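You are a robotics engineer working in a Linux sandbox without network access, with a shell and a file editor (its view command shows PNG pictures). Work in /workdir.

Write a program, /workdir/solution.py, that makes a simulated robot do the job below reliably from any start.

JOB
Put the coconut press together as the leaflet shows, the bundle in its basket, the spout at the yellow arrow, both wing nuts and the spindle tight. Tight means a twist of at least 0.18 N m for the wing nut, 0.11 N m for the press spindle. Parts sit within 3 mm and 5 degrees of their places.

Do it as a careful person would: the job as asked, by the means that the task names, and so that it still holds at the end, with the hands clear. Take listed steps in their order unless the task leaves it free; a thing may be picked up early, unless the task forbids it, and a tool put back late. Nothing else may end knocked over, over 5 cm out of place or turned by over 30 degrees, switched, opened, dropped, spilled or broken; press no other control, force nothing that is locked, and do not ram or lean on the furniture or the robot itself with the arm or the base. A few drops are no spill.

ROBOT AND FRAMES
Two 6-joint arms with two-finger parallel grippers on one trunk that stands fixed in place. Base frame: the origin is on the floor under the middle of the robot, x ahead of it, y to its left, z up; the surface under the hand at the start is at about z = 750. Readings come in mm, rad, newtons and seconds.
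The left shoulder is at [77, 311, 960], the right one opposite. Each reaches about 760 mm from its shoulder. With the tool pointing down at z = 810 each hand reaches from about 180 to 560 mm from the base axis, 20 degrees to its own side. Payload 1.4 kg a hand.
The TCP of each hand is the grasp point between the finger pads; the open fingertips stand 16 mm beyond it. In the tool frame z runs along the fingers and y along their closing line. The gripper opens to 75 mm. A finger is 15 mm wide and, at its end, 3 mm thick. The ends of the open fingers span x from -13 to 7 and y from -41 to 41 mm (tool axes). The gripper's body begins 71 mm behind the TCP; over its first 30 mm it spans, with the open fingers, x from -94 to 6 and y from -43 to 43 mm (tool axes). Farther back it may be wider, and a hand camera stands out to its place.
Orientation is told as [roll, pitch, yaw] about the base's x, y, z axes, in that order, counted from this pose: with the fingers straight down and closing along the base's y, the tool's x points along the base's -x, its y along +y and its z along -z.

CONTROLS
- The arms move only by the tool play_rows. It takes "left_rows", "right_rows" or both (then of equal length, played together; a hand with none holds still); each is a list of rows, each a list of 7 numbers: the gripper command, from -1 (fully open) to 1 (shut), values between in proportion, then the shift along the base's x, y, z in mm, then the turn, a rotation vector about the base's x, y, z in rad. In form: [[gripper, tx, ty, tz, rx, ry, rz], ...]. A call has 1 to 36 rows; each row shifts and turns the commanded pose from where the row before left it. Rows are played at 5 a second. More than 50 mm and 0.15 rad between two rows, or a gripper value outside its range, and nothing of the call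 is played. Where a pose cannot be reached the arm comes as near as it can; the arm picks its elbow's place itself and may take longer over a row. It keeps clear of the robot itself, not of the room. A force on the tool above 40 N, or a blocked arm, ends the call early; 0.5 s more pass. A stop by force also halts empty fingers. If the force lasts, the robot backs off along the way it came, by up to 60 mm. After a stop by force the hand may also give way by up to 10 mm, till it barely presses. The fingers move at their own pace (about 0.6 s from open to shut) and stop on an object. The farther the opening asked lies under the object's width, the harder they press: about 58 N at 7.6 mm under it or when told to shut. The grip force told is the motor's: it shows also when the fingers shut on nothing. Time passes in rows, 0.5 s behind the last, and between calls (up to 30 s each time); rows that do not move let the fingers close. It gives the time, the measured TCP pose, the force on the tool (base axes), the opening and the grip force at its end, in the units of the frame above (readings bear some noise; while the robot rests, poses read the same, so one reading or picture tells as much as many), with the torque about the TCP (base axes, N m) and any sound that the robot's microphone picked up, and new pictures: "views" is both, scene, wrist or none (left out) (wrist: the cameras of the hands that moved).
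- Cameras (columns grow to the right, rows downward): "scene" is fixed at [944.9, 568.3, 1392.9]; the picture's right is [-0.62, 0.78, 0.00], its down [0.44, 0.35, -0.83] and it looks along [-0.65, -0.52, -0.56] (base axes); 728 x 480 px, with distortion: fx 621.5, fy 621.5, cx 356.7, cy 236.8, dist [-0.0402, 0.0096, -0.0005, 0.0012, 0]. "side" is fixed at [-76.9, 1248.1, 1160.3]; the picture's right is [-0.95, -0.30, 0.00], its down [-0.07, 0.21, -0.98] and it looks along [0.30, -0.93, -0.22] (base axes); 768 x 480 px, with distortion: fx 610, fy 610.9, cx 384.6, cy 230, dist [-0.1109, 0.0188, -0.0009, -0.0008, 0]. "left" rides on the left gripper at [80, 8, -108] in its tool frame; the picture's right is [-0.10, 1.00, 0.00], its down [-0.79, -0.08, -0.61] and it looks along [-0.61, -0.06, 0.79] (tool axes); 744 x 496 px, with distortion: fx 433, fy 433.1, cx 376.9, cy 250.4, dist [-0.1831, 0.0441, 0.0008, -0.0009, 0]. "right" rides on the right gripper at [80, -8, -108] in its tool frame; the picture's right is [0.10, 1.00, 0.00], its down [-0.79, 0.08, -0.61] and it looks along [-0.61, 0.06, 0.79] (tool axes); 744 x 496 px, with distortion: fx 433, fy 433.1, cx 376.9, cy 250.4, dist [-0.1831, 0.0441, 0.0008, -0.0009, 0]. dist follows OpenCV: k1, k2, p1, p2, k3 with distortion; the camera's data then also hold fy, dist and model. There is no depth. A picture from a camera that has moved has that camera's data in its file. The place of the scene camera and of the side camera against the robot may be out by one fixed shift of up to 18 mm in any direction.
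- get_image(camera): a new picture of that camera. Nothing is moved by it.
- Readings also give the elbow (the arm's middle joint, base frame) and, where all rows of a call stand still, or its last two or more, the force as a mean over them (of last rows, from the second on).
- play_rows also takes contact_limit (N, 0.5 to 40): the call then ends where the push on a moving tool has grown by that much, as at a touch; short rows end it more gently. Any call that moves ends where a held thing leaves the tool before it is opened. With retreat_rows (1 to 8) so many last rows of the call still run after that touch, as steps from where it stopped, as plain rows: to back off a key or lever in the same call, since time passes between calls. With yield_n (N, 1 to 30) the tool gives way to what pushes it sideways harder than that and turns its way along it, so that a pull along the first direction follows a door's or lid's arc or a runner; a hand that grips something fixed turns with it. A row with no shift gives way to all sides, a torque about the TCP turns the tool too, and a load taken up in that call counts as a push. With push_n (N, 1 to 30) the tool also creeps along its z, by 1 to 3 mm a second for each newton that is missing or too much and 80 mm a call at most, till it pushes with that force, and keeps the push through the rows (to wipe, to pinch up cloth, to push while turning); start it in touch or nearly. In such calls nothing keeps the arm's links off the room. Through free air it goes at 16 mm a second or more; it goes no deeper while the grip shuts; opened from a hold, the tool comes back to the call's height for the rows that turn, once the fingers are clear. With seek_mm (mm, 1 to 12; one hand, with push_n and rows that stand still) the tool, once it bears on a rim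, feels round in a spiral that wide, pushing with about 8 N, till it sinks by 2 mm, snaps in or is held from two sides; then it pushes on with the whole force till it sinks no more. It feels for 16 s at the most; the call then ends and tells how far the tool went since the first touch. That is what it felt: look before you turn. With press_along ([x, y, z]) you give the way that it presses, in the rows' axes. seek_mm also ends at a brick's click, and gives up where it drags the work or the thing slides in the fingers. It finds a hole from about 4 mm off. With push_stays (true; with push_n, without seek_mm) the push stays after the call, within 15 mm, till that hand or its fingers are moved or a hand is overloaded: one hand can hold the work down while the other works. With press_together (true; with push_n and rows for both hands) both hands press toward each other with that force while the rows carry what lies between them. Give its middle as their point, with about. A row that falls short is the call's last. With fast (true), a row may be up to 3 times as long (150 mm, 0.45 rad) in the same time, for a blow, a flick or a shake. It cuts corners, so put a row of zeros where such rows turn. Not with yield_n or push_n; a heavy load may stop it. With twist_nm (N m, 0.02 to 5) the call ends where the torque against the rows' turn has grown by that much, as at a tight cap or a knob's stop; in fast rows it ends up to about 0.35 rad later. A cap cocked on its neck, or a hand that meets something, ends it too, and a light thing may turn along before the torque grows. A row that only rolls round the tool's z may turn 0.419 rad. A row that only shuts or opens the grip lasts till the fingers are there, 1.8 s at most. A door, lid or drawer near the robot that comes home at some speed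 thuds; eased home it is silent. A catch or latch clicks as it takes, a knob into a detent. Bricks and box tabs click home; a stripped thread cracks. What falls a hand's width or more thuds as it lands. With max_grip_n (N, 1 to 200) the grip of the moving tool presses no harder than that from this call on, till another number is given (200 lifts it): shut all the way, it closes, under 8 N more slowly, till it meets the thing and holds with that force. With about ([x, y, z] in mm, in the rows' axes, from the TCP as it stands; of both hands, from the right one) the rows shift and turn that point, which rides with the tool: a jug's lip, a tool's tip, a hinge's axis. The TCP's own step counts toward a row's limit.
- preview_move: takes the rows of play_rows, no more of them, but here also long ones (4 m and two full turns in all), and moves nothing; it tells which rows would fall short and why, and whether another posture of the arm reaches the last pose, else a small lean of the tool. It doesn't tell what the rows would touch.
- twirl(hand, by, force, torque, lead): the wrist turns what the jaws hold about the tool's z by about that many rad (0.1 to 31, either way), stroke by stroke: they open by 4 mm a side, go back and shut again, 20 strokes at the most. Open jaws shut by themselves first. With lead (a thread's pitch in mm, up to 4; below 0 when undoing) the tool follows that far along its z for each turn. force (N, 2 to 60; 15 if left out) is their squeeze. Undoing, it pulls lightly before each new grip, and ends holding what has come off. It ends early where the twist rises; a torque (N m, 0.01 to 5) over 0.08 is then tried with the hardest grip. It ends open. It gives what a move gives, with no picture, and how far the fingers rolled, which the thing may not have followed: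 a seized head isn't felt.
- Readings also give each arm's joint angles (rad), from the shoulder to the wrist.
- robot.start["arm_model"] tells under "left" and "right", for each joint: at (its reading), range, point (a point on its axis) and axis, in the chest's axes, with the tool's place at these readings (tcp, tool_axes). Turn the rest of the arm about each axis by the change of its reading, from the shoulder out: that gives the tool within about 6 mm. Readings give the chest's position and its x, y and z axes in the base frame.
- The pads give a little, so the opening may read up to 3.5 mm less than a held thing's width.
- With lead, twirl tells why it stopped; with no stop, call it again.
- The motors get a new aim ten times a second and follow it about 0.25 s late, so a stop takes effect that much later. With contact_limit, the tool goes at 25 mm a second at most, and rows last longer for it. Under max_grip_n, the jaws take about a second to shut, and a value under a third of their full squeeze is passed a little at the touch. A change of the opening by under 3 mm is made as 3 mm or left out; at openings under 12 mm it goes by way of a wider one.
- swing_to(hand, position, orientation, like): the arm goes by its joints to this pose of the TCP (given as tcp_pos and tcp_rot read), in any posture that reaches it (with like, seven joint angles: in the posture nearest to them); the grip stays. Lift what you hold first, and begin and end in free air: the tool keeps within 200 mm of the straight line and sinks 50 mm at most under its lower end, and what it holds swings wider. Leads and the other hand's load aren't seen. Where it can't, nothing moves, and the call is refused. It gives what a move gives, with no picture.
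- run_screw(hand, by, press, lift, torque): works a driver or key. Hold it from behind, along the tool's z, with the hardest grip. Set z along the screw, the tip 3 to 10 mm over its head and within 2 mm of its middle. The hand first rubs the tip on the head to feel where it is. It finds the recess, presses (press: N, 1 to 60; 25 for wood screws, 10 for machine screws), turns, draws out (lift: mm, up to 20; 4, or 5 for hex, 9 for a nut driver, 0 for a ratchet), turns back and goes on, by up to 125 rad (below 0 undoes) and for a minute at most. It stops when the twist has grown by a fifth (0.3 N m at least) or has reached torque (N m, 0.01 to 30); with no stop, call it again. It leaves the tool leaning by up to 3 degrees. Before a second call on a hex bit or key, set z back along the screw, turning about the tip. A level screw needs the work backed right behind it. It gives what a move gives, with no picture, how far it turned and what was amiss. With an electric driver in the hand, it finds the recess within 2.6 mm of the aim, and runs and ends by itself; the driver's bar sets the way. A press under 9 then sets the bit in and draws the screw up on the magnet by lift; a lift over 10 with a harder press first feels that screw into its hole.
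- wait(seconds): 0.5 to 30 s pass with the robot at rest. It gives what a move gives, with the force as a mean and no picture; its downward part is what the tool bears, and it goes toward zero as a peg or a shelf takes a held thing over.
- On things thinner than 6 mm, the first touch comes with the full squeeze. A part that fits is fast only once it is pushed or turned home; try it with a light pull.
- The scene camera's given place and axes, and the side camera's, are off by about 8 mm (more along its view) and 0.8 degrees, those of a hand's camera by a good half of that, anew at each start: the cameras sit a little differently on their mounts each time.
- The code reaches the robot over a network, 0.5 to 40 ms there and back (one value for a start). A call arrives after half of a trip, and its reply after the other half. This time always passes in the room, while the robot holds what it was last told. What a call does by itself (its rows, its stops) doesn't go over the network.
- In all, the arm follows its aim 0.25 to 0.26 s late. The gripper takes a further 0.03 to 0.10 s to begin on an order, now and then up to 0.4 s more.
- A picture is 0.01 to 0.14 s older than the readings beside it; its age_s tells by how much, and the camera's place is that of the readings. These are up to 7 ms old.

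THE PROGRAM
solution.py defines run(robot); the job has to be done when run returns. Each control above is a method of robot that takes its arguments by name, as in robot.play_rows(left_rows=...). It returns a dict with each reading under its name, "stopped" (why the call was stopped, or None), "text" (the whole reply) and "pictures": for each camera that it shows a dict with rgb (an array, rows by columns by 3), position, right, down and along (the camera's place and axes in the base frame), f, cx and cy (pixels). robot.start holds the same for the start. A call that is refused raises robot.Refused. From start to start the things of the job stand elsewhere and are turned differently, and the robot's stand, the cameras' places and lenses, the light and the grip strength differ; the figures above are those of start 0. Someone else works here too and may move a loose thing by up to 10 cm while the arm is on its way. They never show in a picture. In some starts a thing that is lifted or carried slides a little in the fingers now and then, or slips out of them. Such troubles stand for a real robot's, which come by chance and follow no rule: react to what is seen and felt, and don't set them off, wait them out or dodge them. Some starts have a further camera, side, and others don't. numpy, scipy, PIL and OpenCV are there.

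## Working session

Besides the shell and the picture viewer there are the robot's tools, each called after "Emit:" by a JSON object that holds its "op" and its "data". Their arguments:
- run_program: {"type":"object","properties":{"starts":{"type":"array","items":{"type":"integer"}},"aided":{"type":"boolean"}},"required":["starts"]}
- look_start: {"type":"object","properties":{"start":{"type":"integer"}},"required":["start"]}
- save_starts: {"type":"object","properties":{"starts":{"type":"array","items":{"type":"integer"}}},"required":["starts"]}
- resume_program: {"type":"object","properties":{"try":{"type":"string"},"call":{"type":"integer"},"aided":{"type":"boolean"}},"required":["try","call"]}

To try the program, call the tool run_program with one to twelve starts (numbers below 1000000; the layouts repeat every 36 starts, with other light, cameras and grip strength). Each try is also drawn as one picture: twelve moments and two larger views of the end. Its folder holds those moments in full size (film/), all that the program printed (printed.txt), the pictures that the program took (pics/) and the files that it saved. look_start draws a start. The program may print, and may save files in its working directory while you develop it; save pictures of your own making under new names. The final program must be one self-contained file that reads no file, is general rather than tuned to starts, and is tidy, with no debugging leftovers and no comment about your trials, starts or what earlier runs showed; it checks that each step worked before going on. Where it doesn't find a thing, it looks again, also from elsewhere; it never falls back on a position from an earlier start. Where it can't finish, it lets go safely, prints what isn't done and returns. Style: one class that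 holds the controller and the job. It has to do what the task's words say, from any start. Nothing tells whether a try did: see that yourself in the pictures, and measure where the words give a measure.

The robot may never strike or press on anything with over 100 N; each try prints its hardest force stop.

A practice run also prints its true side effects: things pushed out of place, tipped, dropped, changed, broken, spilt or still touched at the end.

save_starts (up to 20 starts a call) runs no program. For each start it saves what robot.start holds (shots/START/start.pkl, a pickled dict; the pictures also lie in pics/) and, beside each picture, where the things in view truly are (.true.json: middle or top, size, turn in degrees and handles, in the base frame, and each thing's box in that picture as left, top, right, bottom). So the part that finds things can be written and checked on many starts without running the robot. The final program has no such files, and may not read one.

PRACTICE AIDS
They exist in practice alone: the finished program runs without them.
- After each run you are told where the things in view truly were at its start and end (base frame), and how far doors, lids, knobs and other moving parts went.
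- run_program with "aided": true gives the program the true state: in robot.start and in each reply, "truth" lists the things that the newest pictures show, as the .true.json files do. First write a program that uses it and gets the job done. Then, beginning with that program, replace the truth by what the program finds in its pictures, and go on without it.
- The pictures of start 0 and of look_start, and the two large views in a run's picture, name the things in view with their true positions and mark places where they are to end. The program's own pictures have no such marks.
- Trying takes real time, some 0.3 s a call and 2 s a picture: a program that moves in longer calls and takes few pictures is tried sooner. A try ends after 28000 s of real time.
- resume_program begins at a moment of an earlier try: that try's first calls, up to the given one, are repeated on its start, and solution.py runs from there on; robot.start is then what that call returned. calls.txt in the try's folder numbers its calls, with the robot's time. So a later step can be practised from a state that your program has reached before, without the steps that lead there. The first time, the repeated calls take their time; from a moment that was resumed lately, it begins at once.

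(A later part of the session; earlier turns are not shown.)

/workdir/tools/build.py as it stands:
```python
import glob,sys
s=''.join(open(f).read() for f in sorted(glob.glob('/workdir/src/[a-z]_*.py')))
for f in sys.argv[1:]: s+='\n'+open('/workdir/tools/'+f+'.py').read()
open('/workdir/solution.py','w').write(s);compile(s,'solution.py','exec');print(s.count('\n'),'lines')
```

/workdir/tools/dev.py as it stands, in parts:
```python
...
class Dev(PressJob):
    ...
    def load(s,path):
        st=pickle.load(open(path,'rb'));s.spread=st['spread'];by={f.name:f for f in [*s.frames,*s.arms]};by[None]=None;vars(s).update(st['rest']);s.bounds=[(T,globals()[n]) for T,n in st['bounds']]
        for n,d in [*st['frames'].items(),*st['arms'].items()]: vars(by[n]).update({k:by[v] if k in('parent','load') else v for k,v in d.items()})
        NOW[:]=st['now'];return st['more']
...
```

Emit:
{"op": "run_program", "data": {"starts": [108,109,111,114,117,118], "aided": true}}

```text
start 108: the program ran to its end; ended at 237 s after 137 calls; force stops 0; side effects: none; picture: runs/036_start108/film.png
truly, at the start (base frame, mm): press base middle [390.0, 26.0, 830.0], turned 18.0 degrees; spouted drip pan middle [469.0, 241.0, 770.0], turned -70.0 degrees; punched press basket middle [294.0, 282.0, 795.0], turned 101.0 degrees; grated coconut bundle middle [225.0, 395.0, 784.0], turned -132.0 degrees; pressing plate middle [405.0, 471.0, 783.0], turned 98.0 degrees; spacer tube middle [461.0, -179.0, 815.0], turned -83.0 degrees; spacer tube middle [469.0, -239.0, 815.0], turned -83.0 degrees; cross beam middle [527.0, -202.0, 770.0], turned -79.0 degrees; wing nut middle [269.0, -248.0, 770.0], turned -149.0 degrees; wing nut middle [280.0, -373.0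, 770.0], turned 165.0 degrees; press spindle middle [454.0, -357.0, 769.0], turned 51.0 degrees; coconut press parts board middle [384.0, 326.0, 754.0], turned -86.0 degrees; coconut press parts board middle [383.0, -275.0, 769.0], turned -83.0 degrees; coconut press leaflet middle [700.0, 16.0, 883.0], turned -90.0 degrees
truly, at the end (base frame, mm): press base middle [390.0, 26.0, 830.0], turned 18.0 degrees; spouted drip pan middle [395.0, 14.0, 777.0], turned 18.0 degrees; punched press basket middle [391.0, 26.0, 806.0], turned 117.0 degrees; grated coconut bundle middle [390.0, 25.0, 800.0], turned -171.0 degrees; pressing plate middle [405.0, 471.0, 783.0], turned 98.0 degrees; spacer tube middle [461.0, -179.0, 815.0], turned -83.0 degrees; spacer tube middle [469.0, -239.0, 815.0], turned -83.0 degrees; cross beam middle [527.0, -202.0, 770.0], turned -79.0 degrees; wing nut middle [269.0, -248.0, 770.0], turned -149.0 degrees; wing nut middle [280.0, -373.0, 770.0], turned 165.0 degrees; press spindle middle [454.0, -357.0, 769.0], turned 51.0 degrees; coconut press parts board middle [383.0, -275.0, 769.0], turned -83.0 degrees; coconut press leaflet middle [700.0, 16.0, 883.0], turned -90.0 degrees; coconut press parts board middle [384.0, 326.0, 754.0], turned -86.0 degrees

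start 109: the program ran to its end; ended at 333 s after 188 calls; force stops 0; side effects: none; picture: runs/036_start109/film.png
truly, at the start (base frame, mm): press base middle [356.0, -33.0, 830.0], turned -84.0 degrees; spouted drip pan middle [407.0, 287.0, 770.0], turned -151.0 degrees; punched press basket middle [273.0, 178.0, 795.0], turned -81.0 degrees; grated coconut bundle middle [243.0, 351.0, 784.0], turned -161.0 degrees; pressing plate middle [339.0, 399.0, 783.0], turned -81.0 degrees; spacer tube middle [417.0, -246.0, 815.0], turned -92.0 degrees; spacer tube middle [415.0, -306.0, 815.0], turned -92.0 degrees; cross beam middle [230.0, -457.0, 770.0], turned -172.0 degrees; wing nut middle [293.0, -266.0, 770.0], turned 88.0 degrees; wing nut middle [183.0, -366.0, 770.0], turned 52.0 degrees; press spindle middle [484.0, -303.0, 766.0], turned -68.0 degrees; coconut press parts board middle [324.0, -328.0, 769.0], turned -92.0 degrees; coconut press parts board middle [336.0, 315.0, 754.0], turned -81.0 degrees; coconut press leaflet middle [650.0, 17.0, 883.0], turned -92.0 degrees
truly, at the end (base frame, mm): press base middle [356.0, -33.0, 830.0], turned -84.0 degrees; spouted drip pan middle [343.0, -34.0, 777.0], turned -85.0 degrees; punched press basket middle [356.0, -33.0, 806.0], turned -13.0 degrees; grated coconut bundle middle [356.0, -32.0, 800.0], turned 49.0 degrees; pressing plate middle [339.0, 399.0, 783.0], turned -81.0 degrees; spacer tube middle [417.0, -246.0, 815.0], turned -92.0 degrees; spacer tube middle [415.0, -306.0, 815.0], turned -92.0 degrees; cross beam middle [230.0, -457.0, 770.0], turned -172.0 degrees; wing nut middle [293.0, -266.0, 770.0], turned 88.0 degrees; wing nut middle [183.0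, -366.0, 770.0], turned 52.0 degrees; press spindle middle [484.0, -303.0, 766.0], turned -68.0 degrees; coconut press parts board middle [324.0, -328.0, 769.0], turned -92.0 degrees; coconut press leaflet middle [650.0, 17.0, 883.0], turned -92.0 degrees; coconut press parts board middle [336.0, 315.0, 754.0], turned -81.0 degrees

start 111: the program ran to its end; ended at 282 s after 150 calls; force stops 0; side effects: none; picture: runs/036_start111/film.png
truly, at the start (base frame, mm): press base middle [468.0, -100.0, 830.0], turned -36.0 degrees; spouted drip pan middle [497.0, 121.0, 770.0], turned 84.0 degrees; punched press basket middle [331.0, 163.0, 795.0], turned 96.0 degrees; grated coconut bundle middle [320.0, 303.0, 784.0], turned 12.0 degrees; pressing plate middle [466.0, 317.0, 783.0], turned 85.0 degrees; spacer tube middle [506.0, -302.0, 815.0], turned -93.0 degrees; spacer tube middle [504.0, -362.0, 815.0], turned -93.0 degrees; cross beam middle [397.0, -382.0, 770.0], turned -93.0 degrees; wing nut middle [283.0, -274.0, 770.0], turned 71.0 degrees; wing nut middle [328.0, -476.0, 770.0], turned 71.0 degrees; press spindle middle [432.0, -524.0, 766.0], turned 119.0 degrees; coconut press parts board middle [412.0, -383.0, 769.0], turned -93.0 degrees; coconut press parts board middle [427.0, 192.0, 754.0], turned -92.0 degrees; narrow steel tray middle [460.0, 733.0, 761.0], turned -90.0 degrees
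truly, at the end (base frame, mm): press base middle [468.0, -100.0, 830.0], turned -36.0 degrees; spouted drip pan middle [461.0, -110.0, 777.0], turned -36.0 degrees; punched press basket middle [469.0, -100.0, 806.0], turned 104.0 degrees; grated coconut bundle middle [466.0, -102.0, 800.0], turned 178.0 degrees; pressing plate middle [466.0, 317.0, 783.0], turned 85.0 degrees; spacer tube middle [506.0, -302.0, 815.0], turned -93.0 degrees; spacer tube middle [504.0, -362.0, 815.0], turned -93.0 degrees; cross beam middle [397.0, -382.0, 770.0], turned -93.0 degrees; wing nut middle [283.0, -274.0, 770.0], turned 71.0 degrees; wing nut middle [328.0, -476.0, 770.0], turned 71.0 degrees; press spindle middle [432.0, -524.0, 766.0], turned 119.0 degrees; coconut press leaflet middle [736.0, -109.0, 883.0], turned -88.0 degrees; coconut press parts board middle [427.0, 192.0, 754.0], turned -92.0 degrees; coconut press parts board middle [412.0, -383.0, 769.0], turned -93.0 degrees

start 114: the program ran to its end; ended at 522 s after 258 calls; force stops 0; side effects: none; picture: runs/036_start114/film.png
truly, at the start (base frame, mm): press base middle [437.0, -115.0, 830.0], turned -57.0 degrees; spouted drip pan middle [519.0, 136.0, 770.0], turned -160.0 degrees; punched press basket middle [318.0, 114.0, 795.0], turned 10.0 degrees; grated coconut bundle middle [307.0, 282.0, 784.0], turned 174.0 degrees; pressing plate middle [529.0, 294.0, 783.0], turned 83.0 degrees; spacer tube middle [518.0, -338.0, 815.0], turned -90.0 degrees; spacer tube middle [519.0, -398.0, 815.0], turned -90.0 degrees; cross beam middle [448.0, -436.0, 770.0], turned 109.0 degrees; wing nut middle [263.0, -370.0, 762.0], turned -97.0 degrees; wing nut middle [354.0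, -462.0, 770.0], turned 7.0 degrees; press spindle middle [578.0, -531.0, 767.0], turned 126.0 degrees; coconut press parts board middle [453.0, 174.0, 754.0], turned -90.0 degrees; coconut press parts board middle [429.0, -423.0, 769.0], turned -90.0 degrees
truly, at the end (base frame, mm): press base middle [437.0, -115.0, 830.0], turned -57.0 degrees; spouted drip pan middle [426.0, -122.0, 777.0], turned -57.0 degrees; punched press basket middle [436.0, -115.0, 806.0], turned -47.0 degrees; grated coconut bundle middle [438.0, -114.0, 800.0], turned -117.0 degrees; pressing plate middle [529.0, 294.0, 783.0], turned 83.0 degrees; spacer tube middle [518.0, -338.0, 815.0], turned -90.0 degrees; spacer tube middle [519.0, -398.0, 815.0], turned -90.0 degrees; cross beam middle [448.0, -436.0, 770.0], turned 109.0 degrees; wing nut middle [263.0, -370.0, 762.0], turned -97.0 degrees; wing nut middle [354.0, -462.0, 770.0], turned 7.0 degrees; press spindle middle [578.0, -531.0, 767.0], turned 126.0 degrees; coconut press parts board middle [454.0, 174.0, 754.0], turned -90.0 degrees; coconut press leaflet middle [731.0, -79.0, 883.0], turned -89.0 degrees; coconut press parts board middle [429.0, -423.0, 769.0], turned -90.0 degrees

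start 117: the program ran to its end; ended at 220 s after 131 calls; force stops 0; side effects: none; picture: runs/036_start117/film.png
truly, at the start (base frame, mm): press base middle [414.0, -5.0, 830.0], turned -175.0 degrees; spouted drip pan middle [519.0, 238.0, 770.0], turned -155.0 degrees; punched press basket middle [335.0, 163.0, 795.0], turned -122.0 degrees; grated coconut bundle middle [295.0, 406.0, 782.0], turned 146.0 degrees; pressing plate middle [459.0, 354.0, 783.0], turned -85.0 degrees; spacer tube middle [520.0, -266.0, 815.0], turned -98.0 degrees; spacer tube middle [511.0, -325.0, 815.0], turned -98.0 degrees; cross beam middle [267.0, -225.0, 768.0], turned -107.0 degrees; wing nut middle [455.0, -340.0, 770.0], turned 87.0 degrees; wing nut middle [302.0, -388.0, 770.0], turned -15.0 degrees; press spindle middle [552.0, -437.0, 767.0], turned 63.0 degrees; coconut press parts board middle [450.0, 271.0, 754.0], turned -85.0 degrees; coconut press parts board middle [418.0, -337.0, 769.0], turned -98.0 degrees
truly, at the end (base frame, mm): press base middle [414.0, -5.0, 830.0], turned -175.0 degrees; spouted drip pan middle [414.0, 8.0, 777.0], turned -175.0 degrees; punched press basket middle [414.0, -4.0, 806.0], turned -102.0 degrees; grated coconut bundle middle [413.0, -5.0, 800.0], turned -3.0 degrees; pressing plate middle [459.0, 354.0, 783.0], turned -85.0 degrees; spacer tube middle [520.0, -266.0, 815.0], turned -98.0 degrees; spacer tube middle [511.0, -325.0, 815.0], turned -98.0 degrees; cross beam middle [267.0, -225.0, 768.0], turned -107.0 degrees; wing nut middle [455.0, -340.0, 770.0], turned 87.0 degrees; wing nut middle [302.0, -388.0, 770.0], turned -15.0 degrees; press spindle middle [552.0, -437.0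, 767.0], turned 63.0 degrees; coconut press parts board middle [418.0, -337.0, 769.0], turned -98.0 degrees; coconut press parts board middle [450.0, 271.0, 754.0], turned -85.0 degrees; coconut press leaflet middle [752.0, 16.0, 883.0], turned -96.0 degrees

start 118: the program ran to its end; ended at 293 s after 170 calls; force stops 0; side effects: none; picture: runs/036_start118/film.png
truly, at the start (base frame, mm): press base middle [482.0, -29.0, 830.0], turned -15.0 degrees; spouted drip pan middle [579.0, 242.0, 770.0], turned 62.0 degrees; punched press basket middle [397.0, 217.0, 795.0], turned -60.0 degrees; grated coconut bundle middle [408.0, 368.0, 784.0], turned 113.0 degrees; pressing plate middle [531.0, 397.0, 783.0], turned -83.0 degrees; spacer tube middle [615.0, -227.0, 815.0], turned -90.0 degrees; spacer tube middle [615.0, -287.0, 815.0], turned -90.0 degrees; cross beam middle [436.0, -342.0, 770.0], turned -94.0 degrees; wing nut middle [342.0, -280.0, 760.0], turned 85.0 degrees; wing nut middle [378.0, -366.0, 770.0], turned -106.0 degrees; press spindle middle [590.0, -427.0, 769.0], turned 71.0 degrees; coconut press parts board middle [525.0, -311.0, 769.0], turned -90.0 degrees; coconut press parts board middle [526.0, 314.0, 754.0], turned -83.0 degrees
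truly, at the end (base frame, mm): press base middle [482.0, -29.0, 830.0], turned -15.0 degrees; spouted drip pan middle [479.0, -41.0, 777.0], turned -15.0 degrees; punched press basket middle [483.0, -28.0, 806.0], turned -64.0 degrees; grated coconut bundle middle [481.0, -29.0, 800.0], turned 98.0 degrees; pressing plate middle [531.0, 397.0, 783.0], turned -83.0 degrees; spacer tube middle [615.0, -227.0, 815.0], turned -90.0 degrees; spacer tube middle [615.0, -287.0, 815.0], turned -90.0 degrees; cross beam middle [436.0, -342.0, 770.0], turned -94.0 degrees; wing nut middle [342.0, -280.0, 760.0], turned 85.0 degrees; wing nut middle [378.0, -366.0, 770.0], turned -106.0 degrees; press spindle middle [590.0, -427.0, 769.0], turned 71.0 degrees; coconut press parts board middle [525.0, -311.0, 769.0], turned -90.0 degrees; coconut press parts board middle [526.0, 314.0, 754.0], turned -83.0 degrees; coconut press leaflet middle [852.0, 39.0, 883.0], turned -100.0 degrees
```

```bash
cd /workdir/runs; for d in 036_*; do echo $d; grep "BUN hover" $d/log.txt | tail -1 | cut -c12-120; grep "BUN after" $d/log.txt | cut -c12-120; done | head -40
```

```text
036_start108
 BUN hover o54.9 true [  0.   0. -24.] t 1 belief [  0.2   0.1 -23.4] l0.4
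 BUN after bundle true [  0.  -1. -30.] t 0 belief [ -0.4   0.1 -28.5] l2.2
036_start109
 BUN hover o55.0 true [  0.   0. -26.] t 1 belief [  0.1   0.1 -25.4] l0.7
 BUN after bundle true [  0.   1. -30.] t 0 belief [ -0.1   0.7 -27.5] l0.5
036_start111
 BUN hover o55.1 true [  0.  -1. -24.] t 1 belief [ -0.2  -0.2 -23. ] l0.0
 BUN after bundle true [ -2.  -2. -30.] t 0 belief [ -1.5  -1.1 -29.3] l0.8
036_start114
 BUN hover o54.6 true [  1.   0. -24.] t 2 belief [  0.7   0.2 -23.4] l0.3
 BUN after bundle true [  1.   1. -30.] t 0 belief [  1.2   0.9 -28.7] l1.1
036_start117
 BUN hover o54.9 true [  0.   1. -26.] t 1 belief [ -0.2  -0.3 -25.5] l0.2
 BUN after bundle true [ -1.   0. -30.] t 0 belief [ -1.2  -0.1 -27.7] l0.4
036_start118
 BUN hover o54.8 true [  0.   1. -23.] t 1 belief [ -0.8  -0.7 -22.8] l0.4
 BUN after bundle true [ -1.   0. -30.] t 0 belief [ -1.2  -0.3 -27.9] l1.3
```

```bash
cd /workdir; W=150 tools/lg 036_start114 40 260 | grep -v "travel\|scan\|check_load\|lower\|hover" | head -40; grep BUN runs/036_start111/log.txt | cut -c1-120
```

```text
  40  115.5 take right pan => (True, 'F[-0.1  0.3  1.8] M[-0.01  0.03 -0.02] o3.5', '[-1.1 -1.3 -0.2 0.2 0.0 0.1]') cpu0.5
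  54  161.7 put_down right => None cpu4.7
  57  171.2 plan_grip pan => left m0.26 tcp[ 44. -43.  24.] z[ 0.29  0.07 -0.95] x[-0.44 -0.88 -0.2 ] stop[474. 144. 758.] cpu2.4
  62  183.5 take left pan => (True, 'F[-1.5  0.1  1.1] M[ 0.11 -0.06  0.  ] o2.8', '[-0.5 2.8 2.4 -0.6 -0.2 0.2]') cpu0.4
  71  197.1 put_down left => None cpu0.4
  73  200.5 plan_grip pan => right m0.56 tcp[-33.  52.  21.] z[-0.15  0.42 -0.9 ] x[ 0.66 -0.64 -0.41] stopNone cpu0.2
  79  216.4 take right pan => (True, 'F[-3.3 -4.7  0.8] M[ 0.17 -0.07 -0.03] o3.8', '[-0.9 1.3 0.3 -0.3 -0.4 -0.3]') cpu0.6
 104  258.9 set_in right pan => ('released', '[-0.3 1.2 15.5 -] y6.0 l0.1') cpu5.8
 108  266.0 plan_grip pan => left m0.73 tcp[-31. -53.  21.] z[ 0.22 -0.18 -0.96] x[-0.11  0.97 -0.2 ] stopNone cpu0.4
 114  279.0 take left pan => (True, 'F[-2.4  1.7  2.6] M[-0.2  -0.41  0.13] o3.1', '[0.5 -0.8 2.8 0.5 0.1 0.3]') cpu0.6
 145  315.0 set_in left pan => ('released', '[-0.2 -1.4 15.0] y0.8 l0.7') cpu1.4
 145  315.0 TRUTH [437.0, -115.0, 830.0] -57.0 pan[ 0 -13 27] y0 t0
 145  315.0 ===== basket
 148  321.8 plan_grip basket => right m0.98 tcp[-41.  26.  69.] z[ 0.19 -0.01 -0.98] x[-0.98  0.06 -0.19] stopNone cpu1.3
 154  336.2 take right basket => (True, 'F[-1.3  0.8  3. ] M[-0.04 -0.02 -0.01] o4.5', '[-0.3 -0.4 -0.9 0.0 0.0 0.1]') cpu0.5
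 176  366.6 set_in right basket => ('released', '[-0.5 -0.7 18.9 ] y120.7 l0.2') cpu1.3
 176  366.6 TRUTH [437.0, -115.0, 830.0] -57.0 basket[ 0 0 56] y10 t0 pan[ 0 -13 27] y0 t0
 176  366.6 ===== bundle
 179  373.6 plan_grip bundle => left m0.11 tcp[ 5.  1. 52.] z[ 0.33 -0.46 -0.82] x[-0.44  0.69 -0.57] stopNone cpu1.4
 184  383.0 take left bundle => (True, 'F[0.5 0.2 1.2] M[0.02 0.05 0.  ] o54.9', '[-0.7 0.7 -0.7 0.1 0.6 -0.6]') cpu0.4
 197  414.3 put_down left => None cpu2.0
 199  417.7 plan_grip bundle => left m0.28 tcp[ 1.  0. 43.] z[-0.  0. -1.] x[-0.5   0.86  0.  ] stop[355.  88. 758.] cpu19.2
 204  445.0 take left bundle => (True, 'F[ 1.5 -1.2  2.2] M[-0.06  0.    0.02] o55.3', '[-1.3 0.3 -1.1 0.0 0.0 -0.2]') cpu0.3
 213  458.4 put_down left => None cpu0.3
 215  460.6 plan_grip bundle => right m0.52 tcp[ 2. -2. 50.] z[ 0.4  -0.03 -0.92] x[-0.91  0.13 -0.4 ] stopNone cpu5.1
 221  478.3 take right bundle => (True, 'F[-0.9 -1.   0.2] M[ 0.01 -0.01 -0.01] o54.9', '[2.0 0.3 -0.9 0.1 0.5 -0.1]') cpu0.5
 253  519.3 BUN set_grip o65.8 true [  1.   1. -30.] t 0 belief [  0.7   0.2 -23.4] l0.3
 255  521.2 BUN draw_back o65.8 true [  1.   1. -30.] t 0 belief [  0.7   0.2 -23.4] l0.3
 257  521.2 set_in right bundle => ('released', '[0.2 1.1 25.3 0] y-118.4 l1.1') cpu2.0
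 258  521.2 BUN set_in o65.8 true [  1.   1. -30.] t 0 belief [  1.2   0.9 -28.7] l1.1
 258  521.2 TRUTH [437.0, -115.0, 830.0] -57.0 bundle[ 0 1 50] y-60 t0 basket[-1 -1 56] y10 t0 pan[ 0 -13 27] y0 t0
 258  521.2 BUN after bundle true [  1.   1. -30.] t 0 belief [  1.2   0.9 -28.7] l1.1
 258  521.2 cpu 149.463113788
 130  264.7 BUN hover o55.1 true [ 1.  0. 43.] t 1 belief [ 0.9  0.6 42.9] l0.4
 143  278.4 BUN hover o55.1 true [  0.  -1. -24.] t 1 belief [ -0.2  -0.2 -23. ] l0.0
 145  279.4 BUN set_grip o66.1 true [ -2.  -2. -30.] t 0 belief [ -0.2  -0.2 -23. ] l0.0
 147  281.3 BUN draw_back o66.1 true [ -2.  -2. -30.] t 0 belief [ -0.2  -0.2 -23. ] l0.0
 150  281.3 BUN set_in o66.1 true [ -2.  -2. -30.] t 0 belief [ -1.5  -1.1 -29.3] l0.8
 150  281.3 BUN after bundle true [ -2.  -2. -30.] t 0 belief [ -1.5  -1.1 -29.3] l0.8
```

```bash
cd /workdir/tools; python3 build.py; cd ..; awk 'length>120' solution.py | wc -l; mkdir -p tmp/src_037; cp src/*.py tmp/src_037/; md5sum solution.py
```

```text
1924 lines
0
dc62d370d1bbef88ea98bbcc5354d380  solution.py
```

Emit:
{"op": "run_program", "data": {"starts": [120,121,122,123,124,125,126,127,128,129,130,131]}}

```text
start 120: the program ran to its end; ended at 1221 s after 711 calls; force stops 0; side effects: none; picture: runs/037_start120/film.png
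truly, at the start (base frame, mm): press base middle [298.0, -60.0, 830.0], turned -136.0 degrees; spouted drip pan middle [426.0, 250.0, 770.0], turned -153.0 degrees; punched press basket middle [279.0, 206.0, 795.0], turned -83.0 degrees; grated coconut bundle middle [234.0, 367.0, 784.0], turned -89.0 degrees; pressing plate middle [361.0, 364.0, 783.0], turned -83.0 degrees; spacer tube middle [423.0, -288.0, 815.0], turned -93.0 degrees; spacer tube middle [420.0, -348.0, 815.0], turned -93.0 degrees; cross beam middle [281.0, -250.0, 770.0], turned -15.0 degrees; wing nut middle [206.0, -351.0, 770.0], turned -122.0 degrees; wing nut middle [232.0, -506.0, 766.0], turned 76.0 degrees; press spindle middle [411.0, -385.0, 769.0], turned -91.0 degrees; coconut press parts board middle [329.0, -367.0, 769.0], turned -93.0 degrees; coconut press parts board middle [356.0, 280.0, 754.0], turned -83.0 degrees; coconut press leaflet middle [644.0, -126.0, 883.0], turned -97.0 degrees
truly, at the end (base frame, mm): press base middle [298.0, -60.0, 830.0], turned -136.0 degrees; spouted drip pan middle [290.0, -51.0, 777.0], turned -136.0 degrees; punched press basket middle [298.0, -60.0, 806.0], turned -82.0 degrees; grated coconut bundle middle [297.0, -60.0, 800.0], turned -71.0 degrees; pressing plate middle [298.0, -60.0, 851.0], turned -39.0 degrees; spacer tube middle [359.0, -1.0, 822.0], turned -116.0 degrees; spacer tube middle [236.0, -119.0, 822.0], turned -141.0 degrees; cross beam middle [297.0, -60.0, 891.0], turned 44.0 degrees; wing nut middle [236.0, -119.0, 909.0], turned 174.0 degrees; wing nut middle [359.0, -2.0, 909.0], turned 175.0 degrees; press spindle middle [297.0, -60.0, 919.0], turned 164.0 degrees; coconut press parts board middle [329.0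, -367.0, 769.0], turned -93.0 degrees; coconut press parts board middle [356.0, 280.0, 754.0], turned -83.0 degrees
The press is together and tight.

start 121: the program ran to its end; ended at 1550 s after 966 calls; force stops 0; side effects: none; picture: runs/037_start121/film.png
truly, at the start (base frame, mm): press base middle [441.0, 58.0, 830.0], turned -37.0 degrees; spouted drip pan middle [436.0, 320.0, 770.0], turned -159.0 degrees; punched press basket middle [222.0, 237.0, 793.0], turned -164.0 degrees; grated coconut bundle middle [234.0, 434.0, 784.0], turned -171.0 degrees; pressing plate middle [384.0, 440.0, 783.0], turned -89.0 degrees; spacer tube middle [470.0, -167.0, 815.0], turned -95.0 degrees; spacer tube middle [465.0, -226.0, 815.0], turned -95.0 degrees; cross beam middle [358.0, -242.0, 770.0], turned -95.0 degrees; wing nut middle [247.0, -196.0, 770.0], turned -47.0 degrees; wing nut middle [268.0, -353.0, 770.0], turned 29.0 degrees; press spindle middle [525.0, -383.0, 766.0], turned -155.0 degrees; coconut press parts board middle [373.0, -243.0, 769.0], turned -95.0 degrees; coconut press parts board middle [370.0, 357.0, 754.0], turned -89.0 degrees; coconut press leaflet middle [697.0, 0.0, 883.0], turned -86.0 degrees
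truly, at the end (base frame, mm): press base middle [441.0, 58.0, 830.0], turned -37.0 degrees; spouted drip pan middle [434.0, 48.0, 777.0], turned -37.0 degrees; punched press basket middle [442.0, 59.0, 806.0], turned -41.0 degrees; grated coconut bundle middle [441.0, 57.0, 800.0], turned -159.0 degrees; pressing plate middle [440.0, 59.0, 851.0], turned -95.0 degrees; spacer tube middle [373.0, 109.0, 822.0], turned -74.0 degrees; spacer tube middle [510.0, 7.0, 822.0], turned -117.0 degrees; cross beam middle [441.0, 57.0, 891.0], turned -37.0 degrees; wing nut middle [373.0, 109.0, 909.0], turned -27.0 degrees; wing nut middle [509.0, 7.0, 909.0], turned 153.0 degrees; press spindle middle [441.0, 57.0, 919.0], turned 173.0 degrees; coconut press parts board middle [370.0, 357.0, 754.0], turned -89.0 degrees; coconut press parts board middle [373.0, -243.0, 769.0], turned -95.0 degrees
The press is together and tight.

start 122: the program ran to its end; ended at 1314 s after 788 calls; force stops 0; side effects: none; picture: runs/037_start122/film.png
truly, at the start (base frame, mm): press base middle [358.0, 46.0, 830.0], turned -36.0 degrees; spouted drip pan middle [436.0, 305.0, 770.0], turned -17.0 degrees; punched press basket middle [239.0, 259.0, 795.0], turned -89.0 degrees; grated coconut bundle middle [276.0, 480.0, 784.0], turned 121.0 degrees; pressing plate middle [405.0, 474.0, 783.0], turned 100.0 degrees; spacer tube middle [456.0, -197.0, 815.0], turned -87.0 degrees; spacer tube middle [459.0, -256.0, 815.0], turned -87.0 degrees; cross beam middle [356.0, -287.0, 770.0], turned -87.0 degrees; wing nut middle [414.0, -309.0, 770.0], turned -21.0 degrees; wing nut middle [258.0, -395.0, 770.0], turned 88.0 degrees; press spindle middle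 [517.0, -373.0, 768.0], turned -14.0 degrees; coconut press parts board middle [371.0, -286.0, 769.0], turned -87.0 degrees; coconut press parts board middle [363.0, 346.0, 754.0], turned -90.0 degrees; coconut press leaflet middle [695.0, 35.0, 883.0], turned -92.0 degrees
truly, at the end (base frame, mm): press base middle [358.0, 46.0, 830.0], turned -36.0 degrees; spouted drip pan middle [350.0, 36.0, 777.0], turned -36.0 degrees; punched press basket middle [358.0, 46.0, 806.0], turned -46.0 degrees; grated coconut bundle middle [358.0, 45.0, 800.0], turned -173.0 degrees; pressing plate middle [359.0, 46.0, 851.0], turned -103.0 degrees; spacer tube middle [427.0, -4.0, 822.0], turned -92.0 degrees; spacer tube middle [290.0, 97.0, 822.0], turned -80.0 degrees; cross beam middle [358.0, 47.0, 891.0], turned -36.0 degrees; wing nut middle [427.0, -4.0, 909.0], turned -125.0 degrees; wing nut middle [290.0, 97.0, 909.0], turned -117.0 degrees; press spindle middle [358.0, 47.0, 919.0], turned 114.0 degrees; coconut press parts board middle [363.0, 346.0, 754.0], turned -90.0 degrees; coconut press parts board middle [371.0, -286.0, 769.0], turned -87.0 degrees
The press is together and tight.

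start 123: the program ran to its end; ended at 1420 s after 844 calls; force stops 0; side effects: none; picture: runs/037_start123/film.png
truly, at the start (base frame, mm): press base middle [444.0, 123.0, 830.0], turned -5.0 degrees; spouted drip pan middle [572.0, 325.0, 770.0], turned -164.0 degrees; punched press basket middle [389.0, 376.0, 795.0], turned 54.0 degrees; grated coconut bundle middle [387.0, 524.0, 781.0], turned -122.0 degrees; pressing plate middle [530.0, 448.0, 783.0], turned -94.0 degrees; spacer tube middle [541.0, -80.0, 815.0], turned -92.0 degrees; spacer tube middle [538.0, -140.0, 815.0], turned -92.0 degrees; cross beam middle [432.0, -161.0, 770.0], turned -92.0 degrees; wing nut middle [313.0, -126.0, 770.0], turned 75.0 degrees; wing nut middle [377.0, -159.0, 770.0], turned 51.0 degrees; press spindle middle [554.0, -290.0, 768.0], turned 9.0 degrees; coconut press parts board middle [447.0, -161.0, 769.0], turned -92.0 degrees; coconut press parts board middle [509.0, 367.0, 754.0], turned -94.0 degrees
truly, at the end (base frame, mm): press base middle [444.0, 123.0, 830.0], turned -5.0 degrees; spouted drip pan middle [443.0, 112.0, 777.0], turned -5.0 degrees; punched press basket middle [445.0, 124.0, 806.0], turned 26.0 degrees; grated coconut bundle middle [444.0, 124.0, 800.0], turned 78.0 degrees; pressing plate middle [445.0, 122.0, 851.0], turned 54.0 degrees; spacer tube middle [529.0, 115.0, 822.0], turned -89.0 degrees; spacer tube middle [360.0, 131.0, 822.0], turned -87.0 degrees; cross beam middle [445.0, 122.0, 891.0], turned -5.0 degrees; wing nut middle [359.0, 131.0, 909.0], turned 121.0 degrees; wing nut middle [529.0, 115.0, 909.0], turned 30.0 degrees; press spindle middle [445.0, 122.0, 919.0], turned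 145.0 degrees; coconut press parts board middle [509.0, 367.0, 754.0], turned -94.0 degrees; coconut press parts board middle [447.0, -161.0, 769.0], turned -92.0 degrees
The press is together and tight.

start 124: the program ran to its end; ended at 246 s after 96 calls; force stops 1, the hardest at 40 N; side effects: none; picture: runs/037_start124/film.png
truly, at the start (base frame, mm): press base middle [402.0, -311.0, 830.0], turned 141.0 degrees; spouted drip pan middle [629.0, -136.0, 770.0], turned 155.0 degrees; punched press basket middle [455.0, -59.0, 795.0], turned -117.0 degrees; grated coconut bundle middle [576.0, 146.0, 781.0], turned 6.0 degrees; pressing plate middle [726.0, 28.0, 782.0], turned -38.0 degrees; spacer tube middle [312.0, -469.0, 815.0], turned -133.0 degrees; spacer tube middle [271.0, -512.0, 815.0], turned -133.0 degrees; cross beam middle [120.0, -608.0, 767.0], turned -42.0 degrees; wing nut middle [202.0, -505.0, 770.0], turned -84.0 degrees; wing nut middle [14.0, -476.0, 770.0], turned -71.0 degrees; press spindle middle [202.0, -578.0, 799.0], turned -43.0 degrees; coconut press parts board middle [188.0, -468.0, 769.0], turned -133.0 degrees; coconut press leaflet middle [562.0, -548.0, 883.0], turned -141.0 degrees
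truly, at the end (base frame, mm): press base middle [402.0, -311.0, 830.0], turned 141.0 degrees; spouted drip pan middle [629.0, -136.0, 770.0], turned 155.0 degrees; punched press basket middle [455.0, -59.0, 795.0], turned -117.0 degrees; grated coconut bundle middle [576.0, 146.0, 781.0], turned 6.0 degrees; pressing plate middle [726.0, 28.0, 782.0], turned -38.0 degrees; spacer tube middle [312.0, -469.0, 815.0], turned -133.0 degrees; spacer tube middle [271.0, -512.0, 815.0], turned -133.0 degrees; cross beam middle [120.0, -608.0, 767.0], turned -42.0 degrees; wing nut middle [202.0, -505.0, 770.0], turned -84.0 degrees; press spindle middle [202.0, -578.0, 799.0], turned -43.0 degrees; coconut press parts board middle [188.0, -468.0, 769.0], turned -133.0 degrees
Stopped because the bundle is nowhere to be seen.
Not done: pan, basket, bundle, plate, first tube, second tube, beam, first nut, second nut, spindle.

start 125: the program ran to its end; ended at 1146 s after 637 calls; force stops 0; side effects: none; picture: runs/037_start125/film.png
truly, at the start (base frame, mm): press base middle [326.0, 103.0, 830.0], turned -74.0 degrees; spouted drip pan middle [515.0, 291.0, 770.0], turned 180.0 degrees; punched press basket middle [236.0, 320.0, 795.0], turned -107.0 degrees; grated coconut bundle middle [275.0, 493.0, 784.0], turned -156.0 degrees; pressing plate middle [431.0, 465.0, 783.0], turned -84.0 degrees; spacer tube middle [476.0, -106.0, 815.0], turned -94.0 degrees; spacer tube middle [472.0, -166.0, 815.0], turned -94.0 degrees; cross beam middle [407.0, -281.0, 770.0], turned 85.0 degrees; wing nut middle [328.0, -179.0, 770.0], turned 60.0 degrees; wing nut middle [297.0, -275.0, 770.0], turned 26.0 degrees; press spindle middle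 [529.0, -213.0, 767.0], turned -85.0 degrees; coconut press parts board middle [375.0, 387.0, 754.0], turned -90.0 degrees; coconut press parts board middle [380.0, -184.0, 769.0], turned -94.0 degrees; coconut press leaflet middle [702.0, 84.0, 883.0], turned -90.0 degrees
truly, at the end (base frame, mm): press base middle [326.0, 103.0, 830.0], turned -74.0 degrees; spouted drip pan middle [314.0, 100.0, 777.0], turned -73.0 degrees; punched press basket middle [325.0, 104.0, 806.0], turned -126.0 degrees; grated coconut bundle middle [326.0, 103.0, 800.0], turned -106.0 degrees; pressing plate middle [326.0, 104.0, 851.0], turned -178.0 degrees; spacer tube middle [302.0, 185.0, 822.0], turned -105.0 degrees; spacer tube middle [350.0, 22.0, 822.0], turned -21.0 degrees; cross beam middle [325.0, 103.0, 891.0], turned 106.0 degrees; wing nut middle [350.0, 22.0, 909.0], turned 144.0 degrees; wing nut middle [302.0, 185.0, 909.0], turned 56.0 degrees; press spindle middle [325.0, 103.0, 919.0], turned 76.0 degrees; coconut press parts board middle [375.0, 387.0, 754.0], turned -90.0 degrees; coconut press parts board middle [380.0, -184.0, 769.0], turned -94.0 degrees
The press is together and tight.

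start 126: the program ran to its end; ended at 1767 s after 1059 calls; force stops 0; side effects: none; picture: runs/037_start126/film.png
truly, at the start (base frame, mm): press base middle [465.0, 44.0, 830.0], turned 0.0 degrees; spouted drip pan middle [588.0, 244.0, 770.0], turned 0.0 degrees; punched press basket middle [368.0, 271.0, 795.0], turned 66.0 degrees; grated coconut bundle middle [320.0, 441.0, 781.0], turned 27.0 degrees; pressing plate middle [505.0, 456.0, 783.0], turned -96.0 degrees; spacer tube middle [582.0, -222.0, 815.0], turned -94.0 degrees; spacer tube middle [577.0, -281.0, 815.0], turned -94.0 degrees; cross beam middle [441.0, -230.0, 770.0], turned 176.0 degrees; wing nut middle [372.0, -174.0, 770.0], turned 23.0 degrees; wing nut middle [411.0, -362.0, 770.0], turned -132.0 degrees; press spindle middle [500.0, -395.0, 769.0], turned 72.0 degrees; coconut press parts board middle [482.0, 375.0, 754.0], turned -96.0 degrees; coconut press parts board middle [485.0, -300.0, 769.0], turned -94.0 degrees
truly, at the end (base frame, mm): press base middle [465.0, 44.0, 830.0], turned 0.0 degrees; spouted drip pan middle [466.0, 32.0, 777.0], turned -1.0 degrees; punched press basket middle [466.0, 45.0, 806.0], turned 52.0 degrees; grated coconut bundle middle [465.0, 45.0, 800.0], turned -172.0 degrees; pressing plate middle [467.0, 45.0, 851.0], turned -46.0 degrees; spacer tube middle [381.0, 44.0, 822.0], turned -22.0 degrees; spacer tube middle [551.0, 44.0, 822.0], turned -127.0 degrees; cross beam middle [466.0, 44.0, 891.0], turned 180.0 degrees; wing nut middle [380.0, 44.0, 909.0], turned -80.0 degrees; wing nut middle [550.0, 43.0, 909.0], turned 140.0 degrees; press spindle middle [466.0, 44.0, 919.0], turned 150.0 degrees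; coconut press parts board middle [482.0, 375.0, 754.0], turned -96.0 degrees; coconut press parts board middle [506.0, -294.0, 769.0], turned -92.0 degrees
The press is together and tight.

start 127: the program ran to its end; ended at 1526 s after 925 calls; force stops 0; side effects: none; picture: runs/037_start127/film.png
truly, at the start (base frame, mm): press base middle [541.0, -59.0, 830.0], turned -176.0 degrees; spouted drip pan middle [551.0, 248.0, 770.0], turned -154.0 degrees; punched press basket middle [356.0, 127.0, 793.0], turned -15.0 degrees; grated coconut bundle middle [365.0, 297.0, 784.0], turned -30.0 degrees; pressing plate middle [489.0, 362.0, 783.0], turned -84.0 degrees; spacer tube middle [577.0, -283.0, 815.0], turned -101.0 degrees; spacer tube middle [566.0, -342.0, 815.0], turned -101.0 degrees; cross beam middle [480.0, -494.0, 769.0], turned -178.0 degrees; wing nut middle [348.0, -255.0, 770.0], turned -8.0 degrees; wing nut middle [354.0, -392.0, 770.0], turned 101.0 degrees; press spindle middle [451.0, -390.0, 769.0], turned -19.0 degrees; coconut press parts board middle [473.0, -349.0, 769.0], turned -101.0 degrees; coconut press parts board middle [482.0, 279.0, 754.0], turned -84.0 degrees
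truly, at the end (base frame, mm): press base middle [493.0, -61.0, 830.0], turned -172.0 degrees; spouted drip pan middle [492.0, -47.0, 777.0], turned -172.0 degrees; punched press basket middle [493.0, -59.0, 806.0], turned 3.0 degrees; grated coconut bundle middle [493.0, -62.0, 800.0], turned -49.0 degrees; pressing plate middle [494.0, -61.0, 851.0], turned 174.0 degrees; spacer tube middle [578.0, -48.0, 822.0], turned -133.0 degrees; spacer tube middle [410.0, -73.0, 822.0], turned -13.0 degrees; cross beam middle [493.0, -60.0, 891.0], turned -172.0 degrees; wing nut middle [578.0, -49.0, 909.0], turned 14.0 degrees; wing nut middle [409.0, -73.0, 909.0], turned 82.0 degrees; press spindle middle [493.0, -60.0, 919.0], turned 129.0 degrees; coconut press parts board middle [473.0, -349.0, 769.0], turned -101.0 degrees; coconut press parts board middle [482.0, 279.0, 754.0], turned -84.0 degrees
The press is together and tight.

start 128: the program ran to its end; ended at 1444 s after 855 calls; force stops 0; side effects: none; picture: runs/037_start128/film.png
truly, at the start (base frame, mm): press base middle [475.0, 87.0, 830.0], turned -90.0 degrees; spouted drip pan middle [530.0, 292.0, 770.0], turned -88.0 degrees; punched press basket middle [285.0, 355.0, 795.0], turned -115.0 degrees; grated coconut bundle middle [324.0, 507.0, 784.0], turned 13.0 degrees; pressing plate middle [464.0, 523.0, 783.0], turned 20.0 degrees; spacer tube middle [521.0, -148.0, 815.0], turned -92.0 degrees; spacer tube middle [518.0, -208.0, 815.0], turned -92.0 degrees; cross beam middle [419.0, -155.0, 770.0], turned -87.0 degrees; wing nut middle [255.0, -137.0, 760.0], turned -105.0 degrees; wing nut middle [353.0, -306.0, 770.0], turned -135.0 degrees; press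 spindle middle [597.0, -263.0, 761.0], turned -176.0 degrees; coconut press parts board middle [425.0, 403.0, 754.0], turned -87.0 degrees; coconut press parts board middle [428.0, -229.0, 769.0], turned -92.0 degrees
truly, at the end (base frame, mm): press base middle [475.0, 87.0, 830.0], turned -90.0 degrees; spouted drip pan middle [463.0, 87.0, 777.0], turned -90.0 degrees; punched press basket middle [475.0, 87.0, 806.0], turned -98.0 degrees; grated coconut bundle middle [473.0, 87.0, 800.0], turned -16.0 degrees; pressing plate middle [475.0, 88.0, 851.0], turned -53.0 degrees; spacer tube middle [476.0, 172.0, 822.0], turned -74.0 degrees; spacer tube middle [475.0, 2.0, 822.0], turned -89.0 degrees; cross beam middle [475.0, 86.0, 891.0], turned -90.0 degrees; wing nut middle [475.0, 172.0, 909.0], turned 67.0 degrees; wing nut middle [475.0, 2.0, 909.0], turned -173.0 degrees; press spindle middle [475.0, 86.0, 919.0], turned 0.0 degrees; coconut press parts board middle [425.0, 403.0, 754.0], turned -87.0 degrees; coconut press parts board middle [428.0, -229.0, 769.0], turned -92.0 degrees
The press is together and tight.

start 129: the program ran to its end; ended at 1492 s after 904 calls; force stops 0; side effects: none; picture: runs/037_start129/film.png
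truly, at the start (base frame, mm): press base middle [477.0, 37.0, 830.0], turned -11.0 degrees; spouted drip pan middle [541.0, 225.0, 770.0], turned -101.0 degrees; punched press basket middle [360.0, 208.0, 793.0], turned 73.0 degrees; grated coconut bundle middle [350.0, 380.0, 784.0], turned -133.0 degrees; pressing plate middle [575.0, 477.0, 782.0], turned -35.0 degrees; spacer tube middle [555.0, -190.0, 815.0], turned -90.0 degrees; spacer tube middle [554.0, -250.0, 815.0], turned -90.0 degrees; cross beam middle [509.0, -212.0, 770.0], turned 92.0 degrees; wing nut middle [350.0, -256.0, 770.0], turned -29.0 degrees; wing nut middle [354.0, -400.0, 770.0], turned -82.0 degrees; press spindle middle [599.0, -345.0, 769.0], turned -7.0 degrees; coconut press parts board middle [490.0, 335.0, 754.0], turned -93.0 degrees; coconut press parts board middle [464.0, -275.0, 769.0], turned -90.0 degrees
truly, at the end (base frame, mm): press base middle [478.0, 37.0, 830.0], turned -11.0 degrees; spouted drip pan middle [475.0, 25.0, 777.0], turned -12.0 degrees; punched press basket middle [477.0, 37.0, 806.0], turned -151.0 degrees; grated coconut bundle middle [476.0, 36.0, 800.0], turned -104.0 degrees; pressing plate middle [478.0, 38.0, 851.0], turned -82.0 degrees; spacer tube middle [395.0, 54.0, 822.0], turned -54.0 degrees; spacer tube middle [561.0, 20.0, 822.0], turned -123.0 degrees; cross beam middle [478.0, 37.0, 891.0], turned -11.0 degrees; wing nut middle [561.0, 20.0, 909.0], turned -95.0 degrees; wing nut middle [394.0, 54.0, 909.0], turned -91.0 degrees; press spindle middle [478.0, 37.0, 919.0], turned 108.0 degrees; coconut press parts board middle [490.0, 335.0, 754.0], turned -93.0 degrees; coconut press parts board middle [464.0, -275.0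, 769.0], turned -90.0 degrees
The press is together and tight.

start 130: the program ran to its end; ended at 1501 s after 891 calls; force stops 0; side effects: none; picture: runs/037_start130/film.png
truly, at the start (base frame, mm): press base middle [474.0, -164.0, 830.0], turned 11.0 degrees; spouted drip pan middle [578.0, 60.0, 770.0], turned -73.0 degrees; punched press basket middle [391.0, 101.0, 795.0], turned -101.0 degrees; grated coconut bundle middle [366.0, 285.0, 784.0], turned 170.0 degrees; pressing plate middle [595.0, 243.0, 783.0], turned -8.0 degrees; spacer tube middle [556.0, -350.0, 815.0], turned -88.0 degrees; spacer tube middle [558.0, -410.0, 815.0], turned -88.0 degrees; cross beam middle [488.0, -447.0, 770.0], turned -90.0 degrees; wing nut middle [362.0, -360.0, 770.0], turned -178.0 degrees; wing nut middle [413.0, -462.0, 770.0], turned -89.0 degrees; press spindle middle [650.0, -467.0, 764.0], turned -130.0 degrees; coconut press parts board middle [486.0, 148.0, 754.0], turned -101.0 degrees; coconut press parts board middle [469.0, -438.0, 769.0], turned -88.0 degrees
truly, at the end (base frame, mm): press base middle [474.0, -164.0, 830.0], turned 11.0 degrees; spouted drip pan middle [476.0, -176.0, 777.0], turned 11.0 degrees; punched press basket middle [474.0, -165.0, 806.0], turned -80.0 degrees; grated coconut bundle middle [472.0, -165.0, 800.0], turned 167.0 degrees; pressing plate middle [475.0, -165.0, 851.0], turned -111.0 degrees; spacer tube middle [558.0, -148.0, 822.0], turned -122.0 degrees; spacer tube middle [392.0, -181.0, 822.0], turned 6.0 degrees; cross beam middle [474.0, -165.0, 891.0], turned 11.0 degrees; wing nut middle [391.0, -181.0, 909.0], turned 23.0 degrees; wing nut middle [558.0, -148.0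, 909.0], turned -100.0 degrees; press spindle middle [474.0, -165.0, 919.0], turned -78.0 degrees; coconut press parts board middle [469.0, -438.0, 769.0], turned -88.0 degrees; coconut press parts board middle [486.0, 148.0, 754.0], turned -101.0 degrees
The press is together and tight.

start 131: the program ran to its end; ended at 1838 s after 1098 calls; force stops 0; side effects: none; picture: runs/037_start131/film.png
truly, at the start (base frame, mm): press base middle [537.0, 10.0, 830.0], turned 176.0 degrees; spouted drip pan middle [517.0, 232.0, 770.0], turned -163.0 degrees; punched press basket middle [340.0, 264.0, 795.0], turned -68.0 degrees; grated coconut bundle middle [361.0, 454.0, 784.0], turned 135.0 degrees; pressing plate middle [486.0, 465.0, 782.0], turned 54.0 degrees; spacer tube middle [565.0, -177.0, 815.0], turned -90.0 degrees; spacer tube middle [565.0, -237.0, 815.0], turned -90.0 degrees; cross beam middle [395.0, -400.0, 770.0], turned 7.0 degrees; wing nut middle [361.0, -114.0, 765.0], turned -120.0 degrees; wing nut middle [348.0, -259.0, 770.0], turned -141.0 degrees; press spindle middle [559.0, -360.0, 769.0], turned 68.0 degrees; coconut press parts board middle [476.0, 322.0, 754.0], turned -93.0 degrees; coconut press parts board middle [475.0, -262.0, 769.0], turned -90.0 degrees
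truly, at the end (base frame, mm): press base middle [473.0, 13.0, 830.0], turned 170.0 degrees; spouted drip pan middle [474.0, 25.0, 777.0], turned 168.0 degrees; punched press basket middle [472.0, 14.0, 806.0], turned -35.0 degrees; grated coconut bundle middle [472.0, 12.0, 800.0], turned 144.0 degrees; pressing plate middle [473.0, 13.0, 851.0], turned -7.0 degrees; spacer tube middle [557.0, -2.0, 822.0], turned -163.0 degrees; spacer tube middle [388.0, 27.0, 822.0], turned -28.0 degrees; cross beam middle [473.0, 13.0, 891.0], turned -10.0 degrees; wing nut middle [556.0, -2.0, 909.0], turned -97.0 degrees; wing nut middle [389.0, 28.0, 909.0], turned -1.0 degrees; press spindle middle [473.0, 13.0, 919.0], turned 140.0 degrees; coconut press parts board middle [476.0, 322.0, 754.0], turned -93.0 degrees; coconut press parts board middle [475.0, -262.0, 769.0], turned -90.0 degrees
The press is together and tight.
```

View /workdir/runs/037_start124/film.png

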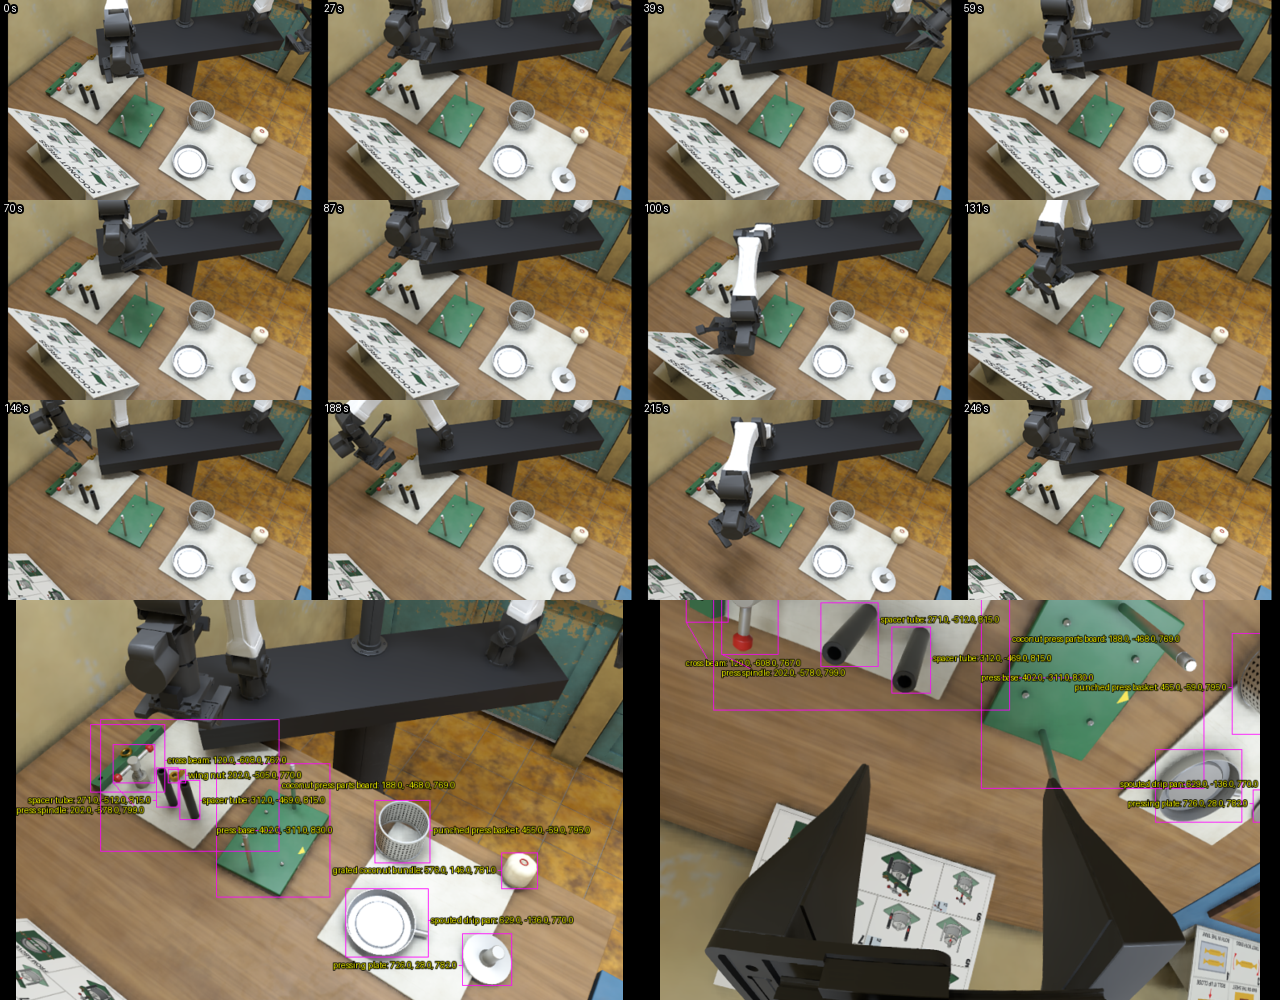

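```bash
cd /workdir; ls shots | sort -n | tr '\n' ' '; echo; cat > tools/stands.py <<'E'
import json,glob,sys,numpy as np
for s in (map(int,sys.argv[1:]) if len(sys.argv)>1 else sorted(int(d.split('/')[-1]) for d in glob.glob('/workdir/shots/*'))):
    T={}
    for f in glob.glob('/workdir/shots/%d/pics/*.true.json'%s):
        for t in json.load(open(f))['things']: T[t['name'],tuple(t.get('centre',[]))]=t
    b=[t for (n,_),t in T.items() if n=='press base'];B=[t for (n,_),t in T.items() if 'board' in n and 'press' in n];L=[t for (n,_),t in T.items() if 'leaflet' in n]
    y=np.mean([t['yaw']+90 for t in B+L])
    print('%d:%.0f'%(s,y)+('' if abs(y)<15 and len(sys.argv)<2 else str(b and b[0]['centre'][:2])),end=' ')
E
python3 tools/stands.py
```

```text
0 1 2 3 4 5 6 7 8 9 10 11 12 13 14 15 16 17 18 19 20 21 22 23 24 25 26 27 28 29 30 31 32 33 34 35 
0:6 1:2 2:-1 3:-1 4:-4 5:0 6:0 7:0 8:4 9:-2 10:4 11:4 12:-1 13:0 14:0 15:-3 16:-47[402.0, -311.0] 17:-1 18:-5 19:-2 20:0 21:-2 22:-4 23:-2 24:3 25:0 26:1 27:1 28:0 29:-2 30:1 31:6 32:0 33:-2 34:4 35:-4 
```

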